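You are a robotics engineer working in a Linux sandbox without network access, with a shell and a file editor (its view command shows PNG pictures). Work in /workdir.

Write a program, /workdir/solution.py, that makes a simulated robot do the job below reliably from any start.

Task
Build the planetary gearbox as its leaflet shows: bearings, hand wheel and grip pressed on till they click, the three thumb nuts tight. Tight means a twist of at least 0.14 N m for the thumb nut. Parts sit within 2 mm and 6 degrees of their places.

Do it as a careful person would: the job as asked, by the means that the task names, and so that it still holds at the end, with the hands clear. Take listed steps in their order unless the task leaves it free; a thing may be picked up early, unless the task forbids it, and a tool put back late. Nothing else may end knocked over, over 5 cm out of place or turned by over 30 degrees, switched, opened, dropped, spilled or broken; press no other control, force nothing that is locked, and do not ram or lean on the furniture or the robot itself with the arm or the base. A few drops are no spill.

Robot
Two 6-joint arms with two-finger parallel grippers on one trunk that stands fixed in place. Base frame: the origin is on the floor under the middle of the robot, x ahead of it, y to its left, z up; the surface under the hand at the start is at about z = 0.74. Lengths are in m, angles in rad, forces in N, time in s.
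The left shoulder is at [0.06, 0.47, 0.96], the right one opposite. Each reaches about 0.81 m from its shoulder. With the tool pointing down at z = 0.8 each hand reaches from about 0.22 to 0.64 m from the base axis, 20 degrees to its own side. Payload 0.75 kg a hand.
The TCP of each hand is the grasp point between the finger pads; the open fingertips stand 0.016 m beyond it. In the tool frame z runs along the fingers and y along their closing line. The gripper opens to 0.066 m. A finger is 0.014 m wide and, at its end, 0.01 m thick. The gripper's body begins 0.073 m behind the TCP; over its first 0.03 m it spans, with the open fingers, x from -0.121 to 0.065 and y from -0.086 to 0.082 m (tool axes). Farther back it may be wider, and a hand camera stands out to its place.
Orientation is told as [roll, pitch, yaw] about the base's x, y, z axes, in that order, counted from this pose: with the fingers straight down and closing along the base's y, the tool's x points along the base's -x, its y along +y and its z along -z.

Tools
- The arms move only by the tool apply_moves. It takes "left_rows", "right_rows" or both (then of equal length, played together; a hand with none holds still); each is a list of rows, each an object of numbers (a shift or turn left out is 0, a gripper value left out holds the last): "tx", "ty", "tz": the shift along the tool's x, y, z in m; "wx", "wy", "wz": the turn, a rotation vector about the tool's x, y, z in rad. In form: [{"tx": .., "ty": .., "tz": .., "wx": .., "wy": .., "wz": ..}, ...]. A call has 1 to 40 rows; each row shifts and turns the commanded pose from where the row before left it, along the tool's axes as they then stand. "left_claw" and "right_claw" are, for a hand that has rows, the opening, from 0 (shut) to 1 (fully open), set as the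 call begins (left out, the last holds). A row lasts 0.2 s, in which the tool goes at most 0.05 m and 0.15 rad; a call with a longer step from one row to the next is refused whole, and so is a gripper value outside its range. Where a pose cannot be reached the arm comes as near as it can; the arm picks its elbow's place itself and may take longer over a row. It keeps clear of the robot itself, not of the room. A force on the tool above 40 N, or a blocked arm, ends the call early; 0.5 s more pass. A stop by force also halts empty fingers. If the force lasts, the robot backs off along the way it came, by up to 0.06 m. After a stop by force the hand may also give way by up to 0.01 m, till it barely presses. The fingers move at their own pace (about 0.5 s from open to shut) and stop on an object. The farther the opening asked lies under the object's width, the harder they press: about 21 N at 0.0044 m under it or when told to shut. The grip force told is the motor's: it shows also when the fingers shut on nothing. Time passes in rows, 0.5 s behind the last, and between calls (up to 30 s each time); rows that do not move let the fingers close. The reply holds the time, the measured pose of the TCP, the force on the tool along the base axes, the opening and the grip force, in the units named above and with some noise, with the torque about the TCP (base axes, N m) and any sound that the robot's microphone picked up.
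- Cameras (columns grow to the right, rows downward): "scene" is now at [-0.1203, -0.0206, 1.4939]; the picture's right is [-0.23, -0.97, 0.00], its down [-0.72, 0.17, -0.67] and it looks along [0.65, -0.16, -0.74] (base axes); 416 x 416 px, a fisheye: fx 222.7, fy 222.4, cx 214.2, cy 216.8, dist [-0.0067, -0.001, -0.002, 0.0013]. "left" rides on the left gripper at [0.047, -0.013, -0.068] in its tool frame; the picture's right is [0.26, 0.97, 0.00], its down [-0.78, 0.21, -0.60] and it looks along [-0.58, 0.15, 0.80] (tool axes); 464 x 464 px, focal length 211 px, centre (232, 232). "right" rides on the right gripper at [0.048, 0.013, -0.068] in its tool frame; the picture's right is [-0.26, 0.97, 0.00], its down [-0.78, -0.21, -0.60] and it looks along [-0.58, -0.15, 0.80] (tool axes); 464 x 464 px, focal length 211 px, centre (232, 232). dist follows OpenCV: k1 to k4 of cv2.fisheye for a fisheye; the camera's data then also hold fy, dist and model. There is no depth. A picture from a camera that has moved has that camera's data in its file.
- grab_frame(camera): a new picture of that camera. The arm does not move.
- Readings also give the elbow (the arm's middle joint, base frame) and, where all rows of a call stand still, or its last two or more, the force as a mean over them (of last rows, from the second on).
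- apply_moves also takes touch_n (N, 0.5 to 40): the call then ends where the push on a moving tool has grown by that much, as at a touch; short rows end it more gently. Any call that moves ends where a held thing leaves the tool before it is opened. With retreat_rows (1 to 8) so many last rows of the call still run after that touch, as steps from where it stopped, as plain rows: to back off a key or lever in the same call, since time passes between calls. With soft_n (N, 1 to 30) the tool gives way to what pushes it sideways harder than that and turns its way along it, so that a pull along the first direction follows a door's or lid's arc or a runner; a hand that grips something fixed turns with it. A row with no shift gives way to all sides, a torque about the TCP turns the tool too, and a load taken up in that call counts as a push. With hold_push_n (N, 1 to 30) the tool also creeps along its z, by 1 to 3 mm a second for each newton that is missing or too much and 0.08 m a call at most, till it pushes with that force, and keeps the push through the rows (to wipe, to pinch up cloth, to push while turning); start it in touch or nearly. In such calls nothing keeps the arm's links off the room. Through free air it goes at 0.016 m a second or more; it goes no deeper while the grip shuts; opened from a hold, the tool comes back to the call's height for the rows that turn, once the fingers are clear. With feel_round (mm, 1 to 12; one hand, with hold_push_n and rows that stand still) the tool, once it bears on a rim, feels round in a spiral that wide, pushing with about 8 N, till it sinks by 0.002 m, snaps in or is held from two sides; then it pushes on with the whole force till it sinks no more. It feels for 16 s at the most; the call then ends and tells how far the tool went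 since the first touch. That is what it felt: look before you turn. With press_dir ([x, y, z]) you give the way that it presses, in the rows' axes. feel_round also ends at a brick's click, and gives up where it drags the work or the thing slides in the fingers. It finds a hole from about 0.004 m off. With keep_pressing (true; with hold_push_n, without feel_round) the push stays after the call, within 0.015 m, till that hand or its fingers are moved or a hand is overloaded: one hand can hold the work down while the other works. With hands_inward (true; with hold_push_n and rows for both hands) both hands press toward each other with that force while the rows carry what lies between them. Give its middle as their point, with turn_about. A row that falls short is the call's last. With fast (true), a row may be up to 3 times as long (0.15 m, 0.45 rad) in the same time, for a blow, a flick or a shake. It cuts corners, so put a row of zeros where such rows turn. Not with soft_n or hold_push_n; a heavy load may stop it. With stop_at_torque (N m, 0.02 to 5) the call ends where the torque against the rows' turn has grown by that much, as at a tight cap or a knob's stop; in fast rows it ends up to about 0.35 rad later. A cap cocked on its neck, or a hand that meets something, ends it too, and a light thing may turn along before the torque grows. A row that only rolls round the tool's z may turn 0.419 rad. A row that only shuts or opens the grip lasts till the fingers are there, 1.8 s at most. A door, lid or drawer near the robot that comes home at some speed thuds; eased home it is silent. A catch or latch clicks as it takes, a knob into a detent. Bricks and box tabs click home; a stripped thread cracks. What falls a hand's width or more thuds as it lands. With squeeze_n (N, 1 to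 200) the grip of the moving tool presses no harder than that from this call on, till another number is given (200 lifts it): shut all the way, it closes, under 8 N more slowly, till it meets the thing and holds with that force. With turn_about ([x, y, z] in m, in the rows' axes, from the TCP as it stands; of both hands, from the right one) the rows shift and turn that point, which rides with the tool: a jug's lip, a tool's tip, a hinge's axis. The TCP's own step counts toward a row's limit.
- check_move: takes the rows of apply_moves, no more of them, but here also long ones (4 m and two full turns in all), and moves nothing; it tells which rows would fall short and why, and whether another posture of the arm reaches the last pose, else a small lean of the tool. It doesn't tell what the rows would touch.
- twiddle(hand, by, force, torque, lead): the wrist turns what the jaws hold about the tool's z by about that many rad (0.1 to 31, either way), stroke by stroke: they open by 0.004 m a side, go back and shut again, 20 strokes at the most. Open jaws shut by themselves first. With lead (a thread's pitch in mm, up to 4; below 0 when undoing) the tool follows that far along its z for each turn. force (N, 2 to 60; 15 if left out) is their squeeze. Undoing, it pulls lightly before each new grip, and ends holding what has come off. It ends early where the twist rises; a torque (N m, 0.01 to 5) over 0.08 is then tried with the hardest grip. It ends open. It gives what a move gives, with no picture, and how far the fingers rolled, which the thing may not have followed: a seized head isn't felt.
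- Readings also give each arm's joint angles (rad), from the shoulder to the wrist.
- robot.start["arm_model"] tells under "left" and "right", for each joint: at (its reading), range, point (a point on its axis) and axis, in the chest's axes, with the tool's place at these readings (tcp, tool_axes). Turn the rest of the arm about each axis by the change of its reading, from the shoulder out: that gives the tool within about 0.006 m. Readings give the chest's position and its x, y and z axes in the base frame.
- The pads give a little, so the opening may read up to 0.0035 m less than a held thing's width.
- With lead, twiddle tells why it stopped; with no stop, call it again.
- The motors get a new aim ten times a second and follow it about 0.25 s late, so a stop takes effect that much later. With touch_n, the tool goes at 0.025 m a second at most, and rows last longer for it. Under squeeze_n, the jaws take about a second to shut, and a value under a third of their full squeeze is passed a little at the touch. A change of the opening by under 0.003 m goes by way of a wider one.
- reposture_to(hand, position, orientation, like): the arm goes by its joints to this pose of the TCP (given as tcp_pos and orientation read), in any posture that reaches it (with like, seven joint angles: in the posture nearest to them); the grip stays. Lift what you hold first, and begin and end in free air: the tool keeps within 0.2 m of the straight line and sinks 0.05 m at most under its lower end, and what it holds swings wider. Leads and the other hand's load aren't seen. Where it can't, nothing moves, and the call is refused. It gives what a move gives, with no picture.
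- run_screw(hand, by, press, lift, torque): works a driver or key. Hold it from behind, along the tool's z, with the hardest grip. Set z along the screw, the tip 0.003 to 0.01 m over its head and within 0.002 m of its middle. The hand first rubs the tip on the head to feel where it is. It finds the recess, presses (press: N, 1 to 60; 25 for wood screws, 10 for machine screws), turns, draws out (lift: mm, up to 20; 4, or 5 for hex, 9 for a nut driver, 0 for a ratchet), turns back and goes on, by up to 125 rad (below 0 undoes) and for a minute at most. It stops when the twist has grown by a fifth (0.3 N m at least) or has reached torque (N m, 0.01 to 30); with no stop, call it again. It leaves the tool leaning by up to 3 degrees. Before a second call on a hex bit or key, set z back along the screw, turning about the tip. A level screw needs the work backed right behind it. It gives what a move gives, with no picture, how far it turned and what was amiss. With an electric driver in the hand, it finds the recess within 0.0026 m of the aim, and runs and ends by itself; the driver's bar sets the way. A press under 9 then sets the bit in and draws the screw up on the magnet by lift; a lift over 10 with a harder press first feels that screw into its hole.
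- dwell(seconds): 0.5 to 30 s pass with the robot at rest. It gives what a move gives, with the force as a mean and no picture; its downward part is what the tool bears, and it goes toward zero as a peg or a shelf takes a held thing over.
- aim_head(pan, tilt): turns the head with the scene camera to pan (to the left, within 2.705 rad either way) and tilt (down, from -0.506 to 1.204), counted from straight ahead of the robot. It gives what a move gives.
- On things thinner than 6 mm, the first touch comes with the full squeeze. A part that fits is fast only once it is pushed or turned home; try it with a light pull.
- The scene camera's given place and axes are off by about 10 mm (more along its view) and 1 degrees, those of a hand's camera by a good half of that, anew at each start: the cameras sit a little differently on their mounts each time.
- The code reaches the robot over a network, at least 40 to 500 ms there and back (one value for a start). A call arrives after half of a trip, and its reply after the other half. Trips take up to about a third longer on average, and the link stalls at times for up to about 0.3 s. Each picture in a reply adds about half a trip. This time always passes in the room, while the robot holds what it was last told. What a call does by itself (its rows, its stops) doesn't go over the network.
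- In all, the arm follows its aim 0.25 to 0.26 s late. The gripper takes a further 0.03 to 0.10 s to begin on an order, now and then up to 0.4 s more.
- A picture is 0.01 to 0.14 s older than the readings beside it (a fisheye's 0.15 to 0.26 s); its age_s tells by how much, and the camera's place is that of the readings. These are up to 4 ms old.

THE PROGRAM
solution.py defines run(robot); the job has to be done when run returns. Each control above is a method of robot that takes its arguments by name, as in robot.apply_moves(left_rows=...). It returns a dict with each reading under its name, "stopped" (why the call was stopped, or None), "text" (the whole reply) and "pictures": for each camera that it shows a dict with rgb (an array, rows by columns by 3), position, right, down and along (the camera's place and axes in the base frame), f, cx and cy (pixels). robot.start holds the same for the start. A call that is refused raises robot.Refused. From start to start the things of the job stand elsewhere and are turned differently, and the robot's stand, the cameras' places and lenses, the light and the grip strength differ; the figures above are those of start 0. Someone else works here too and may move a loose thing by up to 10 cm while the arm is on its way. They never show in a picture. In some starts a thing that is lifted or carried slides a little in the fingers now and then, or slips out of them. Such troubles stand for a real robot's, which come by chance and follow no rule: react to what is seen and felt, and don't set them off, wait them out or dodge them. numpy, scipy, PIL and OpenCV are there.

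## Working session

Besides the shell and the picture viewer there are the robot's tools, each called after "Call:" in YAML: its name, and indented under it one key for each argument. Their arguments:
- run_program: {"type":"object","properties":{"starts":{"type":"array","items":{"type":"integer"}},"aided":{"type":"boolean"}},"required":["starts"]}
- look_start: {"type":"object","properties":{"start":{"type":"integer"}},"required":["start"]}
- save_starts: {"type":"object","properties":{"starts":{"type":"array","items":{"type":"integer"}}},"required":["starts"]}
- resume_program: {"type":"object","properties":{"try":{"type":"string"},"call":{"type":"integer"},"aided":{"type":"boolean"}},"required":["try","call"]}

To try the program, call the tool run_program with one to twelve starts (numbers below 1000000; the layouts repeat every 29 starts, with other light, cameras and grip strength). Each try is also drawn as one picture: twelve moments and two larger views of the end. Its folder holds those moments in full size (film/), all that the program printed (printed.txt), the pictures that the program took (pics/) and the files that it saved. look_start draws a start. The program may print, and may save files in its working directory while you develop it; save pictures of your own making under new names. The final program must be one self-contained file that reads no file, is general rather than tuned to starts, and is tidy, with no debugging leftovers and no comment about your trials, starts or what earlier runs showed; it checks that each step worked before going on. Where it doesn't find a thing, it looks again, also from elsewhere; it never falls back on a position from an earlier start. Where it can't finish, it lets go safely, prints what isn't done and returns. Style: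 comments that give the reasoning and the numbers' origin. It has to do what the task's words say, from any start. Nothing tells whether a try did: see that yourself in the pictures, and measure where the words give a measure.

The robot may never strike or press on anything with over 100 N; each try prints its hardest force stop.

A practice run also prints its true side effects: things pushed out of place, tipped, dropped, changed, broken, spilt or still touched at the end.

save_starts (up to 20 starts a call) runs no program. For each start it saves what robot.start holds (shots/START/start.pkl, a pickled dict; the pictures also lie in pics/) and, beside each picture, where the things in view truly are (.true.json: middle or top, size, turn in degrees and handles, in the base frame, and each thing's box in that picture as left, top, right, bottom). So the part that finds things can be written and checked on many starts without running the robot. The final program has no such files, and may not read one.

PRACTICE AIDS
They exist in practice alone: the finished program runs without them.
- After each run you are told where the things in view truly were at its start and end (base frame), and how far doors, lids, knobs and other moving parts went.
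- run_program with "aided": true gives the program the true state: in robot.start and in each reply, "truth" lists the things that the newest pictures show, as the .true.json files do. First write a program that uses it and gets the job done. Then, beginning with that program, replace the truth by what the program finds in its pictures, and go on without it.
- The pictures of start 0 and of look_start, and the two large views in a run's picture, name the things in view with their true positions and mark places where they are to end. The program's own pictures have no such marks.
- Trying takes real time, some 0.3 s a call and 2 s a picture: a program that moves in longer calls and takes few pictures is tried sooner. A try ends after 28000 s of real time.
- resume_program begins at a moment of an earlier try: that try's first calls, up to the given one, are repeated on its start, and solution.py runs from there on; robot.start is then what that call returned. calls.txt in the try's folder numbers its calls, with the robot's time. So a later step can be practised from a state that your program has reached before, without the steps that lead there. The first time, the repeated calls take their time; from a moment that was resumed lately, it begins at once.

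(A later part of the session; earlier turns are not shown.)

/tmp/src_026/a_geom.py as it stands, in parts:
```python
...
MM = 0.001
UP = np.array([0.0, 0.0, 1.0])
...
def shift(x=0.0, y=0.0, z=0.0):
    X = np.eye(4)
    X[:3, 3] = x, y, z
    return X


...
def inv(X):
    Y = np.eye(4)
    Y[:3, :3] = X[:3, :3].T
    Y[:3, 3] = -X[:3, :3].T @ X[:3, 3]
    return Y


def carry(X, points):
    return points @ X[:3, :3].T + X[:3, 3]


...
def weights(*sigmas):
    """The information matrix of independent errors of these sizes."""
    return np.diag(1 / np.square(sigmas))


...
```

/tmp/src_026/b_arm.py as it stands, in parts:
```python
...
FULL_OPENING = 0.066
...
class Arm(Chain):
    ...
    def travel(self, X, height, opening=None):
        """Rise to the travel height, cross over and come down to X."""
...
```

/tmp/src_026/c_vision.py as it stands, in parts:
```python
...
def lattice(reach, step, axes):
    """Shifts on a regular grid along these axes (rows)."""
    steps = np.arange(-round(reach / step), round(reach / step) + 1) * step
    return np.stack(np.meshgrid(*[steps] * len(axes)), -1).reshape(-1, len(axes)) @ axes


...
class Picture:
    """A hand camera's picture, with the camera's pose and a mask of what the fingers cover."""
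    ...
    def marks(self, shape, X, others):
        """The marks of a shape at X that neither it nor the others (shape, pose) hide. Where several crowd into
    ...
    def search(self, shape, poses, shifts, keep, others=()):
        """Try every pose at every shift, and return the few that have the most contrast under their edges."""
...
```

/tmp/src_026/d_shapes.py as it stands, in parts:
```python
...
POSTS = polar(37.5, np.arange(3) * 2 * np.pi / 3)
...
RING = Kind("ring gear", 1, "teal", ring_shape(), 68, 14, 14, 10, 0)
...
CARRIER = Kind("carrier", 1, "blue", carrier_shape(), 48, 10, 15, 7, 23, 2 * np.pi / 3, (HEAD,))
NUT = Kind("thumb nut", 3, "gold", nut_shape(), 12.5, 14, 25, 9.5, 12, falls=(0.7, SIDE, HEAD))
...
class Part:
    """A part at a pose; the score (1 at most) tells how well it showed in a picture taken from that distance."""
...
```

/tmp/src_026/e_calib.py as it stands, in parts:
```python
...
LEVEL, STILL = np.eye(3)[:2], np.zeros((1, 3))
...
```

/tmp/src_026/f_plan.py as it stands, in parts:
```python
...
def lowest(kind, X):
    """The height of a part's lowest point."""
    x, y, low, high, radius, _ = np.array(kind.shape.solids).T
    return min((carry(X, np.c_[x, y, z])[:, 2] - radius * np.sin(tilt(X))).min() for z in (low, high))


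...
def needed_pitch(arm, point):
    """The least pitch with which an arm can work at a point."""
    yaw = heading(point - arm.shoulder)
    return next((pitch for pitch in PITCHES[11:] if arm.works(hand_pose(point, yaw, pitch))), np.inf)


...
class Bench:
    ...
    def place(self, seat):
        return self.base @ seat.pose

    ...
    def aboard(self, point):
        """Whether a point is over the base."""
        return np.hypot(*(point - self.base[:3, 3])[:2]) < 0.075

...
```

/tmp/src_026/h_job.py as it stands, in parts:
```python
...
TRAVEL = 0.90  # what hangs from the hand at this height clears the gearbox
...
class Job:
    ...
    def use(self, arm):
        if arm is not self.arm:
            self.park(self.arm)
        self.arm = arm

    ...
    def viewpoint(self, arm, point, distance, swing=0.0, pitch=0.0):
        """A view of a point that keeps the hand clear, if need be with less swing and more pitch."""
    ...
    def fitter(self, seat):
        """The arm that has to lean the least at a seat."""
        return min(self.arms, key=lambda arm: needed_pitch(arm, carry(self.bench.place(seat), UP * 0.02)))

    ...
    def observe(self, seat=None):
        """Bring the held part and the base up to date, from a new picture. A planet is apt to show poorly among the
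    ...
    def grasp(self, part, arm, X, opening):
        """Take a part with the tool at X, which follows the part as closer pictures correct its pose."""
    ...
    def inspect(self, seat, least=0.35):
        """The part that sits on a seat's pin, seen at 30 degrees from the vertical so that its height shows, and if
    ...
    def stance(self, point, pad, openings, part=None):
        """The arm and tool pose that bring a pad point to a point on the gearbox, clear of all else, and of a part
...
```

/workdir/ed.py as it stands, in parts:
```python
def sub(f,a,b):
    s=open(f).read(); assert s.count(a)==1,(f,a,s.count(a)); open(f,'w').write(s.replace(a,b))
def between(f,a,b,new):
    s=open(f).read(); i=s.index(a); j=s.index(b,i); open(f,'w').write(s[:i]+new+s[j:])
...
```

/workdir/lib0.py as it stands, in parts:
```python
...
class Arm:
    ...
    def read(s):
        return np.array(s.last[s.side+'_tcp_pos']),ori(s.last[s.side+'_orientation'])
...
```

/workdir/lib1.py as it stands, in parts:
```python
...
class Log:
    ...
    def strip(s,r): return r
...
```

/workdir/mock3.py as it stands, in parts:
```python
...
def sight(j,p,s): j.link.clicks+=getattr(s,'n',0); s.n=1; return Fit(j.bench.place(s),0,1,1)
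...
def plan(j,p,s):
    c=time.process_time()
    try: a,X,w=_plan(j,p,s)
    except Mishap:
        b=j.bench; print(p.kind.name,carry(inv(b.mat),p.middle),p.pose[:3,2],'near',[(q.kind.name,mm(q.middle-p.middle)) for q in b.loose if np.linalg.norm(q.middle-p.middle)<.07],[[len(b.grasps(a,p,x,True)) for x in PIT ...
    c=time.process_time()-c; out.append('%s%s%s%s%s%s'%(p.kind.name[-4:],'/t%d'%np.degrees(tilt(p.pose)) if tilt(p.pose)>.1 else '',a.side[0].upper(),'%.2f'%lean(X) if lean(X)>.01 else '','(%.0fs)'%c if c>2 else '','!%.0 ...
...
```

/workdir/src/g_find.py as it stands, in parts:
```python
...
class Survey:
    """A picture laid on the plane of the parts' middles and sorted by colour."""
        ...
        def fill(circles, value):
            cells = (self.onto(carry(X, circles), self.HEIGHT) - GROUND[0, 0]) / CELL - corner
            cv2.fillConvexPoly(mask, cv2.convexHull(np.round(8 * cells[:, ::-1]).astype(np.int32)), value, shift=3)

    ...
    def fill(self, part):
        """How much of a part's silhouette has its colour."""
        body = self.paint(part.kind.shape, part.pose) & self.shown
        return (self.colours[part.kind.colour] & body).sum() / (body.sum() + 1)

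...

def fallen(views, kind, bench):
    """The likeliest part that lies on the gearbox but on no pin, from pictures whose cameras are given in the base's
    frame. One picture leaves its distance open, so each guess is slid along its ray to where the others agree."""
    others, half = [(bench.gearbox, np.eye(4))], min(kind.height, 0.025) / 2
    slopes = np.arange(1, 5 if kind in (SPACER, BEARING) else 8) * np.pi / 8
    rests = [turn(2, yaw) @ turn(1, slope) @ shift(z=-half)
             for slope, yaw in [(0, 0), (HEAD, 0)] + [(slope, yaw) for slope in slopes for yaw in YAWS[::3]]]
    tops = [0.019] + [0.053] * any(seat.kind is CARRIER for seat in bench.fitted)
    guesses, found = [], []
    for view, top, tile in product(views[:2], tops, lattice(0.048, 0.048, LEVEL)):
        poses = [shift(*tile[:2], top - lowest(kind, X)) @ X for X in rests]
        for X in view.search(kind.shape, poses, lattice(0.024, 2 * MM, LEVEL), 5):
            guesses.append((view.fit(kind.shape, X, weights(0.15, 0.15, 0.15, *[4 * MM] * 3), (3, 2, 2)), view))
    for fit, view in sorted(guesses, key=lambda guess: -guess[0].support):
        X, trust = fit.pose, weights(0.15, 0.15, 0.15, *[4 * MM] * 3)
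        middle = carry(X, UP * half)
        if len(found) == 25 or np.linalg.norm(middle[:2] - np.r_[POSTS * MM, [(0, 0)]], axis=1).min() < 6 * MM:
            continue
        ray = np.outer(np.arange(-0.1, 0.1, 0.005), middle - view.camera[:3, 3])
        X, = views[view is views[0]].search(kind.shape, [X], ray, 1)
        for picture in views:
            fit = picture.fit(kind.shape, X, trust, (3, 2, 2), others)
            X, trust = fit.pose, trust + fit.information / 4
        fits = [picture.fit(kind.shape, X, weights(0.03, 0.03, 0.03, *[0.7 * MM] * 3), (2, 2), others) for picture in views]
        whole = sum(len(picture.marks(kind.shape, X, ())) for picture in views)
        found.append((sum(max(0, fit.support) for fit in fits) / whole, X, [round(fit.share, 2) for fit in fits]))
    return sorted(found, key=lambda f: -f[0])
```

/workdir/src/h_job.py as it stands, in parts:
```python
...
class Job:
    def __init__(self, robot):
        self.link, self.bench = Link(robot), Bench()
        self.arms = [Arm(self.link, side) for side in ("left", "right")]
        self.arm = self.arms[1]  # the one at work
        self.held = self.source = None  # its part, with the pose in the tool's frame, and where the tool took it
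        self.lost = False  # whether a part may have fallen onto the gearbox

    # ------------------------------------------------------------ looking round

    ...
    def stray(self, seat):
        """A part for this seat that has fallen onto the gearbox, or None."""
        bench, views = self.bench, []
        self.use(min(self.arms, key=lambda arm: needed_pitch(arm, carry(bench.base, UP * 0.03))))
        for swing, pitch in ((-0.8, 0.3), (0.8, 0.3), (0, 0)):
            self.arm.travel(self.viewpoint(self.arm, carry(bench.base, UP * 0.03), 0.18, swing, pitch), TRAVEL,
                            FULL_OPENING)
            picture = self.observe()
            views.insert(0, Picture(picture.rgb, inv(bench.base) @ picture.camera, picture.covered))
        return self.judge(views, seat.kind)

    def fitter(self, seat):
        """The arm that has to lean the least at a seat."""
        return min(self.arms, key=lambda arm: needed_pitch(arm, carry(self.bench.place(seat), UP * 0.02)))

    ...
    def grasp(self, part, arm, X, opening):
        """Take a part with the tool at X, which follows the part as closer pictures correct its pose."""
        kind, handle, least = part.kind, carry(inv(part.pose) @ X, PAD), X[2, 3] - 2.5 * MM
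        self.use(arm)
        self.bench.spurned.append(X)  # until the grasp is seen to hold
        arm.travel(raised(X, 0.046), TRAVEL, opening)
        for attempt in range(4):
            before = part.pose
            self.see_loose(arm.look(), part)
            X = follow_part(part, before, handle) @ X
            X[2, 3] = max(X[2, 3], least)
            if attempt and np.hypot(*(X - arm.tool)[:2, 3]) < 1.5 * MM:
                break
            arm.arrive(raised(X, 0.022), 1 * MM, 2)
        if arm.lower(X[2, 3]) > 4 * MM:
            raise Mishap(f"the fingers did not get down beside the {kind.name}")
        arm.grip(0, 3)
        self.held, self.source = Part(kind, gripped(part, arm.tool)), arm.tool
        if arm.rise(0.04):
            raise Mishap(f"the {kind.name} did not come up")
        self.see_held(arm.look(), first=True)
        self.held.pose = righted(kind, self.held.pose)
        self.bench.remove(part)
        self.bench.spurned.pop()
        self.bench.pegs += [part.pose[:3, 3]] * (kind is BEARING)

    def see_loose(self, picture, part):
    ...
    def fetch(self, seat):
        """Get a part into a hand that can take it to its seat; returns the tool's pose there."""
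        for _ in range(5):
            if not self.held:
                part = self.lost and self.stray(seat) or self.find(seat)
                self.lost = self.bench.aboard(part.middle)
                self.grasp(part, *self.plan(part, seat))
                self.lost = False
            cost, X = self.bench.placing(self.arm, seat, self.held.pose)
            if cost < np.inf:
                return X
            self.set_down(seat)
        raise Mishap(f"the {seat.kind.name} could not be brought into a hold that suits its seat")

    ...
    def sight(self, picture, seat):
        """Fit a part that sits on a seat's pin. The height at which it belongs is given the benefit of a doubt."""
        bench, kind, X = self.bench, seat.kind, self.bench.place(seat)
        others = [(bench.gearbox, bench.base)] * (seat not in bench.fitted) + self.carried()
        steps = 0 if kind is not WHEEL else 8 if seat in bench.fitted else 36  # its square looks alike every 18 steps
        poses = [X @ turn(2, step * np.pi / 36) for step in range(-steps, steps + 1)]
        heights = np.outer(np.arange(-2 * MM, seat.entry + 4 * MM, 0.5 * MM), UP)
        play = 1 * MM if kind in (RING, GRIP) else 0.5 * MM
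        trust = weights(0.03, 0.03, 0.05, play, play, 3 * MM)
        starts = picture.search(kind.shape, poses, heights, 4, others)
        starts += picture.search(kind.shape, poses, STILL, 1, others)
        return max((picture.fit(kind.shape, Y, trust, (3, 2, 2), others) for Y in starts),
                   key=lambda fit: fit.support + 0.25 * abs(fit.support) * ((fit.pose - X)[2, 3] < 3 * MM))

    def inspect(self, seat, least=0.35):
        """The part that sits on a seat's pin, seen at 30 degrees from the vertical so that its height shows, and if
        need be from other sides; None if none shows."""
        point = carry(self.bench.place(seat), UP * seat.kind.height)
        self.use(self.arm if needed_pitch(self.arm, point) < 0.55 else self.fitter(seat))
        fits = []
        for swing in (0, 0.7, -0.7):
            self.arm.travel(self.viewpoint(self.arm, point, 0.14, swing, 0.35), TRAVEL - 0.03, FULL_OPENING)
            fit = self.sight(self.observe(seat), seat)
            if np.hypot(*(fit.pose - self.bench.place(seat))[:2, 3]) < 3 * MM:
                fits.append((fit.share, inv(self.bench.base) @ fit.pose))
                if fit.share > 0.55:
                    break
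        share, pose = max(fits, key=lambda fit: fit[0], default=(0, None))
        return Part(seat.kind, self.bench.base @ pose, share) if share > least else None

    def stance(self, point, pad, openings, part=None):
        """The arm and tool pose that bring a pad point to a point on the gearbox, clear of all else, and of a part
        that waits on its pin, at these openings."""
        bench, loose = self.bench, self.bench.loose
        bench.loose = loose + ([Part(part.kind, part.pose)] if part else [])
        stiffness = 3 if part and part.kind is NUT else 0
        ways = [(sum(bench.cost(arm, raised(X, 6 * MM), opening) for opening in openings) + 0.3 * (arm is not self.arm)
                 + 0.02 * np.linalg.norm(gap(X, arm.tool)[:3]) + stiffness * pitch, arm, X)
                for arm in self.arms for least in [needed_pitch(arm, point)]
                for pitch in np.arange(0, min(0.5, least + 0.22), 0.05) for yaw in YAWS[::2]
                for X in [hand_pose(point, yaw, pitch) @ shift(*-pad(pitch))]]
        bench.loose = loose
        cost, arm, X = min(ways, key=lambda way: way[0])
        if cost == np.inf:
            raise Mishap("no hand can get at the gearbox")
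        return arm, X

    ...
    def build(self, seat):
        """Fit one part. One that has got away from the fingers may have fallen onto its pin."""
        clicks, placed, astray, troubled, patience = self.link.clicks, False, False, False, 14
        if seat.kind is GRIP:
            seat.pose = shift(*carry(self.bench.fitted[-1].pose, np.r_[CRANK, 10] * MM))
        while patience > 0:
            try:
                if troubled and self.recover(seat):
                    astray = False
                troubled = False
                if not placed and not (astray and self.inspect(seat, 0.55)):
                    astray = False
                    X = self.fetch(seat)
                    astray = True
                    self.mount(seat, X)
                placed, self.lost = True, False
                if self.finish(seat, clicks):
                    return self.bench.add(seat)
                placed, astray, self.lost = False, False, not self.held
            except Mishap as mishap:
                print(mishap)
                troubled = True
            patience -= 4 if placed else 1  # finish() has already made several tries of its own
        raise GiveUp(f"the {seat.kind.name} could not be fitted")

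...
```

```bash
cd /workdir && cp -r src /tmp/src_027 && grep -n "^SUN\|^PLANET\|^BEARING\|^RING\|^SPACER\|^CARRIER\|^NUT\|^WHEEL\|^GRIP\|^KINDS" -A1 src/d_shapes.py | head -40; cat > /tmp/e1.py <<'EOF'
from ed import *
between(G,'def fallen(views','    others, half',
'''def fallen(views, kind, bench):
    """The pose of a part that lies on the gearbox but on no pin, or None; poses and cameras are in the base's frame.
    One picture leaves its distance open, so each guess is slid along its ray to where the others agree. The
    gearbox's own edges can mimic up to 0.3 of a part's."""
''')
s=open(G).read(); i=s.index('    guesses, found = [], []'); s=s[:i]+'''    loose, firm = weights(0.15, 0.15, 0.15, *[4 * MM] * 3), weights(0.03, 0.03, 0.03, *[0.7 * MM] * 3)

    def off_pins(X):
        return np.linalg.norm(carry(X, UP * half)[:2] - np.r_[POSTS * MM, [(0, 0)]], axis=1).min() > 6 * MM

    guesses, found = [], [(0.35, None)]
    for view, top, tile in product(views[:2], tops, lattice(0.048, 0.048, LEVEL)):
        poses = [shift(*tile[:2], top - lowest(kind, X)) @ X for X in rests]
        for X in view.search(kind.shape, poses, lattice(0.024, 2 * MM, LEVEL), 5):
            guesses.append((view.fit(kind.shape, X, loose, (3, 2, 2)), view))
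    guesses = sorted((guess for guess in guesses if off_pins(guess[0].pose)), key=lambda guess: -guess[0].support)
    for fit, view in guesses[:25]:
        ray = np.outer(np.arange(-0.1, 0.1, 0.005), carry(fit.pose, UP * half) - view.camera[:3, 3])
        (X,), trust = views[view is views[0]].search(kind.shape, [fit.pose], ray, 1), loose
        for picture in views:
            fit = picture.fit(kind.shape, X, trust, (3, 2, 2), others)
            X, trust = fit.pose, trust + fit.information / 4
        support = sum(max(0, picture.fit(kind.shape, X, firm, (2, 2), others).support) for picture in views)
        whole = sum(len(picture.marks(kind.shape, X, ())) for picture in views)
        found.append((off_pins(X) * support / max(1, whole), X))
    return max(found, key=lambda guess: guess[0])[1]
'''
open(G,'w').write(s)
between(H,'        """A part for this seat that has fallen onto','    def fitter(',
'''        """A small part for this seat that has fallen onto the gearbox, or None."""
        bench, views, point = self.bench, [], carry(self.bench.base, UP * 0.03)
        if seat.kind in (RING, CARRIER):
            return None
        self.use(min(self.arms, key=lambda arm: needed_pitch(arm, point)))
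        for swing, pitch in ((-0.8, 0.3), (0.8, 0.3), (0, 0)):
            self.arm.travel(self.viewpoint(self.arm, point, 0.18, swing, pitch), TRAVEL, FULL_OPENING)
            picture = self.observe()
            views.insert(0, Picture(picture.rgb, inv(bench.base) @ picture.camera, picture.covered))
        X = fallen(views, seat.kind, bench)
        return None if X is None else Part(seat.kind, bench.base @ X)

''')
sub(H,'''                self.lost = self.bench.aboard(part.middle)
                self.grasp(part, *self.plan(part, seat))
                self.lost = False
''','''                self.lost = False
                self.grasp(part, *self.plan(part, seat))
''')
sub(H,'''        self.bench.spurned.append(X)  # until the grasp is seen to hold
''','''        self.bench.spurned.append(X)  # until the grasp is seen to hold
        self.lost = self.bench.aboard(part.middle)
''')
sub(H,'''        self.bench.spurned.pop()
''','''        self.bench.spurned.pop()
        self.lost = False
''')
sub(H,'key=lambda fit: fit.support + 0.25 * abs(fit.support) * ((fit.pose - X)[2, 3] < 3 * MM))',
      'key=lambda fit: max(0, fit.support) * (1 + 0.25 * ((fit.pose - X)[2, 3] < 3 * MM)))')
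between(H,'    def inspect(','    def stance(',
'''    def inspect(self, seat, doubt=False):
        """The part that sits on a seat's pin, seen at 30 degrees from the vertical so that its height shows, and if
        need be from other sides; None if none shows. A bare post has half of a nut's edges and can have most of a
        spacer's, as the base has of the ring's, so in doubt the part's colour has to be there too."""
        bench, kind, fits = self.bench, seat.kind, []
        point = carry(bench.place(seat), UP * kind.height)
        self.use(self.arm if needed_pitch(self.arm, point) < 0.55 else self.fitter(seat))
        for swing in (0, 0.7, -0.7):
            self.arm.travel(self.viewpoint(self.arm, point, 0.14, swing, 0.35), TRAVEL - 0.03, FULL_OPENING)
            picture = self.observe(seat)
            fit = self.sight(picture, seat)
            pale = doubt and kind is not NUT and Survey(picture, bench).fill(Part(kind, fit.pose)) < 0.35
            if np.hypot(*(fit.pose - bench.place(seat))[:2, 3]) < 3 * MM and not pale:
                fits.append((fit.share, inv(bench.base) @ fit.pose))
                if fit.share > 0.55:
                    break
        share, pose = max(fits, key=lambda fit: fit[0], default=(0, None))
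        return Part(kind, bench.base @ pose, share) if share > (0.55 if doubt or kind is NUT else 0.35) else None

''')
sub(H,'self.inspect(seat, 0.55)','self.inspect(seat, doubt=True)')
EOF
PYTHONPATH=. python3 /tmp/e1.py && sh mk.sh && awk 'length>120' src/*.py; cat t_st.py; cat t_chk.py; cat mock3.py | head -60
```

```text
141:SUN = Kind("sun gear", 1, "white", sun_shape(), 21, 68, 8, 52, 0, falls=(1.85,))
142:PLANET = Kind("planet gear", 3, "gold", planet_shape(), 21, 14, 42, 8, 24, falls=(SIDE, HEAD))
143:BEARING = Kind("ball bearing", 4, "seal", bearing_shape(), 11, 7, 22, 5, 11.5, falls=(SIDE,), perch=6)
144:RING = Kind("ring gear", 1, "teal", ring_shape(), 68, 14, 14, 10, 0)
145:SPACER = Kind("spacer", 4, "black", spacer_shape(), 7, 16, 14, 9, 10, falls=(SIDE,))
146:CARRIER = Kind("carrier", 1, "blue", carrier_shape(), 48, 10, 15, 7, 23, 2 * np.pi / 3, (HEAD,))
147:NUT = Kind("thumb nut", 3, "gold", nut_shape(), 12.5, 14, 25, 9.5, 12, falls=(0.7, SIDE, HEAD))
148:WHEEL = Kind("hand wheel", 1, "red", wheel_shape(), 27, 10, 54, 7, 12)
149:GRIP = Kind("grip", 1, "white", grip_shape(), 8, 25, 16, 14, 0, falls=(SIDE, HEAD))
150:KINDS = SUN, PLANET, BEARING, RING, SPACER, CARRIER, NUT, WHEEL, GRIP
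151-BASE = base_shape()
python3.13: No module named pyflakes
2225 final.py
"""fallen() on logged pictures: t_st.py RUN_startN kind n1 n2 n3"""
from D import *
import sys,time
def test(d,kind,ns,show=3):
    views=[]
    for n in ns:
        p,b,C,F,T=replay(d,n); B=[f for f in F if f[1]=='base'][-1][4]; p.camera=inv(level(B,B[2,3]))@p.camera; views.append(p)
    c=time.process_time(); R=fallen(views,kind,b); ims=[]; seen=[]
    for s,X,sh in R:
        m=Part(kind,X).middle
        if any(np.linalg.norm(m-q)<.005 for q in seen): continue
        seen.append(m); print(d,kind.name,'%.2f'%s,(m*1e3).round(1),'t%.0f'%np.degrees(tilt(X)),[float(x) for x in sh],'cpu%.0f'%(time.process_time()-c))
        for p in views:
            im,M=crop(p.rgb,p.project(m),60,240); dots(im,M,p.project(carry(X,p.visible(kind.shape,X,[(b.gearbox,np.eye(4))])[0]))); ims.append(label(im,'%.2f'%s))
        if len(seen)>=show: break
    return ims
if __name__=='__main__':
    ims=[]
    for k in sys.argv[2].split(','): ims+=test(sys.argv[1],eval(k),list(map(int,sys.argv[3:])),2)
    sheet(ims,6)
import drop
from drop import *
import D
class R: start={'right_tcp_pos':[0,.1,0],'left_tcp_pos':[.3,0,0]}
harness.main=lambda r:None; drop.main(R)
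for d,n,k in (('025_start62',1191,NUT),('025_start62',997,NUT),('025_start73',749,NUT),('025_start25',1157,GRIP)):
    p,b,C,F,T=D.replay(d,n); DK={q.name:q for q in D.KINDS}; part=D.Part(DK[k.name],F[0][4]); b.remove(part); f=D.locate(p,part,b); print(d,np.degrees(tilt(f.pose)),f.share); D.note(p,b)
# stray + judge + plan on start 22
d='025_start22'; fits,tr=pickle.load(open(f'runs/{d}/fits.pkl','rb')); ctx=pickle.load(open(f'runs/{d}/ctx.pkl','rb')); views=[]
SH={k.name:k for k in KINDS}
for n in (434,438,442):
    p,_,C,F,T=D.replay(d,n); B=[f for f in F if f[1]=='base'][-1][4]; views.append(Picture(p.rgb,inv(B)@p.camera,p.covered))
b=Bench(); b.base=B; b.lay_out(C['mat'])
for nm,X in C['fitted']: b.add(Part(SH[nm],X))
S.ctx={n:ctx[n] for n in (434,438,442)}; S.trace=tr
for dz in (0,.009):
    for n in S.ctx: tr[n-1][2]['truth']=[dict(name='gearbox base',centre=[*B[:2,3],.778]),dict(name='ball bearing',centre=list(carry(B,np.array([1.7,25.7,29.8])*MM)+[dz,0,0]),tilt=0)]
    j=Job.__new__(Job); j.bench=b; part=j.judge(views,BEARING)
    if not dz:
        j.arms=[]
        for side in('left','right'):
            a=Arm.__new__(Arm); Chain.__init__(a,side); a.side=side; a.offsets,a.sag=np.zeros(6),np.zeros(2); j.arms.append(a)
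        j.arm=j.arms[0]; a,X,w=j.plan(part,leaflet()[len(b.fitted)]); print(w,b.room(X,w,part),X[:3,:3].round(2)); j.see_loose(Picture(views[2].rgb,B@views[2].camera,views[2].covered),part)
"""dry run of the planning and motion logic with the vision stubbed out"""
import sys,json
from dev import *
import dev
src=open('mock2.py').read(); exec(src[src.index('class Mock'):src.index("k=sys.argv[1]")].replace('np.linalg.norm(w)<=.15','np.linalg.norm(w)<=(.15 if len(r)>1 else .419)'))
TK={'sun gear':SUN,'planet gear':PLANET,'ball bearing':BEARING,'ring gear':RING,'spacer':SPACER,'three-armed carrier':CARRIER,'thumb nut':NUT,'hand wheel':WHEEL,'crank grip':GRIP}
mm=lambda v:(np.asarray(v)*1e3).round(); rng=np.random.default_rng(0); out=[]
def bearings(j,lap):
    T=[]
    for t in pickle.load(open(f'runs/019_start{k_}/log.pkl','rb'))[2]:
        if not any(u['name']==t['name'] and np.linalg.norm(np.subtract(u['centre'],t['centre']))<.005 for u in T): T.append(t)
    b=j.bench; g=lambda n:[t for t in T if t['name']==n][0]; t=g('gearbox base'); b.base=shift(*t['centre'][:2],MAT)@turn(2,np.radians(t['yaw']+90))
    t=g('gearbox kit board'); b.lay_out(shift(*t['centre'][:2],MAT)@turn(2,np.radians(t['yaw']+90))); b.clutter[:]=False; j.arm=j.arms[0]
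    for t in T:
        if t['name'] in TK:
            k=TK[t['name']]; o=b.outward(k,np.array(t['centre'])); y=o if o is not None and 3<t['tilt']<60 else rng.uniform(0,6.28)
            X=shift(*t['centre'])@turn(2,y)@turn(1,np.radians(t['tilt']))@shift(z=-t['size'][2]/2); b.loose.append(Part(k,b.settle(k,X)))
    for k in KINDS:
        for _ in range(k.count-sum(p.kind is k for p in b.loose)): b.loose.append(Part(k,shift(*b.spots(k,j.arms[1])[0][1])))
Job.take_bearings=bearings; dev.note=lambda *a:None; dev.locate=lambda p,part,b:Fit(part.pose,0,1,1); Arm.look=lambda a:None; Arm.drag=lambda a,q:0*q
Job.see_crank=Job.see_held=Job.see_base=Job.see_loose=Job.probe=lambda *a,**k:Fit(0,0,1,1); Bench.grounded=lambda b,k,X,p:X
def sight(j,p,s): j.link.clicks+=getattr(s,'n',0); s.n=1; return Fit(j.bench.place(s),0,1,1)
Job.sight=sight; Job.twist=lambda j,a:(j.arm.roll(a),1)[1]
_plan=Job.plan
def plan(j,p,s):
    c=time.process_time()
    try: a,X,w=_plan(j,p,s)
    except Mishap:
        b=j.bench; print(p.kind.name,carry(inv(b.mat),p.middle),p.pose[:3,2],'near',[(q.kind.name,mm(q.middle-p.middle)) for q in b.loose if np.linalg.norm(q.middle-p.middle)<.07],[[len(b.grasps(a,p,x,True)) for x in PITCHES[1::3]] for a in j.arms]); raise
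    c=time.process_time()-c; out.append('%s%s%s%s%s%s'%(p.kind.name[-4:],'/t%d'%np.degrees(tilt(p.pose)) if tilt(p.pose)>.1 else '',a.side[0].upper(),'%.2f'%lean(X) if lean(X)>.01 else '','(%.0fs)'%c if c>2 else '','!%.0f'%(j.bench.trespass(X)*1e3) if j.bench.trespass(X)>.005 else '')); return a,X,w
Job.plan=plan; _sd=Job.set_down
def sd(j,s):
    _sd(j,s); p=j.bench.loose[-1]; t=tilt(p.pose); out[-1]+='>%.2f,%.2f t%d'%(*p.pose[:2,3],np.degrees(t))
    if min(t,np.pi-t)<.4: p.pose=level(p.pose,MAT)
Job.set_down=sd; _dr=Bench.drawing
def dr(b,a):
    w=_dr(b,a); out.append('draw%d,%d'%tuple(mm(w[:2]))); return w
Bench.drawing=dr; _st=Job.stance
def st(j,p,pad,o,part=None):
    a,X=_st(j,p,pad,o,part)
    if part and part.kind is NUT: out.append('N%.2f/%.2f'%(lean(X),a.inverse(X)[2]))
    return a,X
Job.stance=st
if os.environ.get('X'): exec(os.environ['X'])
for k_ in sys.argv[1:]:
    k=k_; m=Mock(k); rng=np.random.default_rng(int(k)+int(os.environ.get('SEED',0))); out.clear(); c=time.process_time()
    try: dev.run(m)
    except Exception: print(traceback.format_exc()[-600:]); break
    print(k,'t%.0f cpu%.0f'%(m.t,time.process_time()-c),' '.join(o for o in out if len(o)>5))
```

```bash
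cd /workdir && grep -h "sight >" runs/02[56]_start*/out.txt runs/027*/out.txt | wc -l; python3 - <<'EOF'
import glob,re
# share of nuts when they are really on the post (normal path)
v=[]
for f in sorted(glob.glob('runs/02[2-7]_start*/out.txt')):
    k=None
    for l in open(f):
        m=re.search(r'=========== (\w+)',l)
        if m: k=m.group(1)
        if k in('nut','thumb') and 'sight >' in l:
            v.append((float(re.search(r'sh(-?[\d.]+)',l).group(1)),f[5:18],l.strip()[:110]))
v.sort(); print(len(v))
for x in v[:14]: print(x)
EOF
```

```text
663
197
(0.23, '022_start37/o', '939 1592.9   sight > [ 0.3 -0.  -3.5] t1.0 y-50 sh0.23 T(-)')
(0.25, '027_start110/', '835 1296.9   sight > [-0.  -0.3 -3.6] t1.9 y0 sh0.25 T(-)')
(0.28, '027_start103/', '897 1346.7   sight > [ 0.2  0.  -1.4] t1.6 y29 sh0.28 T(308,3 r35 f12 y-115 t180)')
(0.29, '027_start103/', '889 1336.9   sight > [ 0.4  0.2 -2.9] t1.2 y28 sh0.29 T(308,3 r35 f12 y-115 t180)')
(0.3, '027_start111/', '975 1457.6   sight > [ 0.6 -0.6 -4.4] t3.4 y-2 sh0.30 T(-)')
(0.31, '027_start101/', '788 1209.4   sight > [ 0.2 -0.3 -0.3] t2.2 y0 sh0.31 T(449,121 r36 f15 y163 t48)')
(0.32, '022_start37/o', '947 1606.7   sight > [-0.6 -0.3 -3. ] t2.2 y-50 sh0.32 T(-)')
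(0.32, '025_start24/o', '940 1471.2   sight > [-0.2 -0.1  8. ] t1.3 y10 sh0.32')
(0.33, '027_start101/', '792 1215.8   sight > [-0.6 -0.1 -0.3] t0.9 y0 sh0.33 T(449,121 r36 f15 y163 t48)')
(0.33, '027_start105/', '801 1203.1   sight > [ 0.6 -0.3 -3.7] t1.3 y-1 sh0.33 T(-)')
(0.34, '022_start37/o', '943 1600.2   sight > [-0.1 -0.4 -0.8] t1.2 y-50 sh0.34 T(-)')
(0.34, '027_start103/', '747 1089.4   sight > [-0.1 -0.1 -1.3] t0.3 y23 sh0.34 T(-)')
(0.34, '027_start103/', '751 1093.4   sight > [ 0.  -0.3 -1.3] t0.1 y23 sh0.34 T(-)')
(0.34, '027_start105/', '797 1198.9   sight > [-0.1 -0.4 -0.5] t1.0 y-1 sh0.34 T(-)')
```

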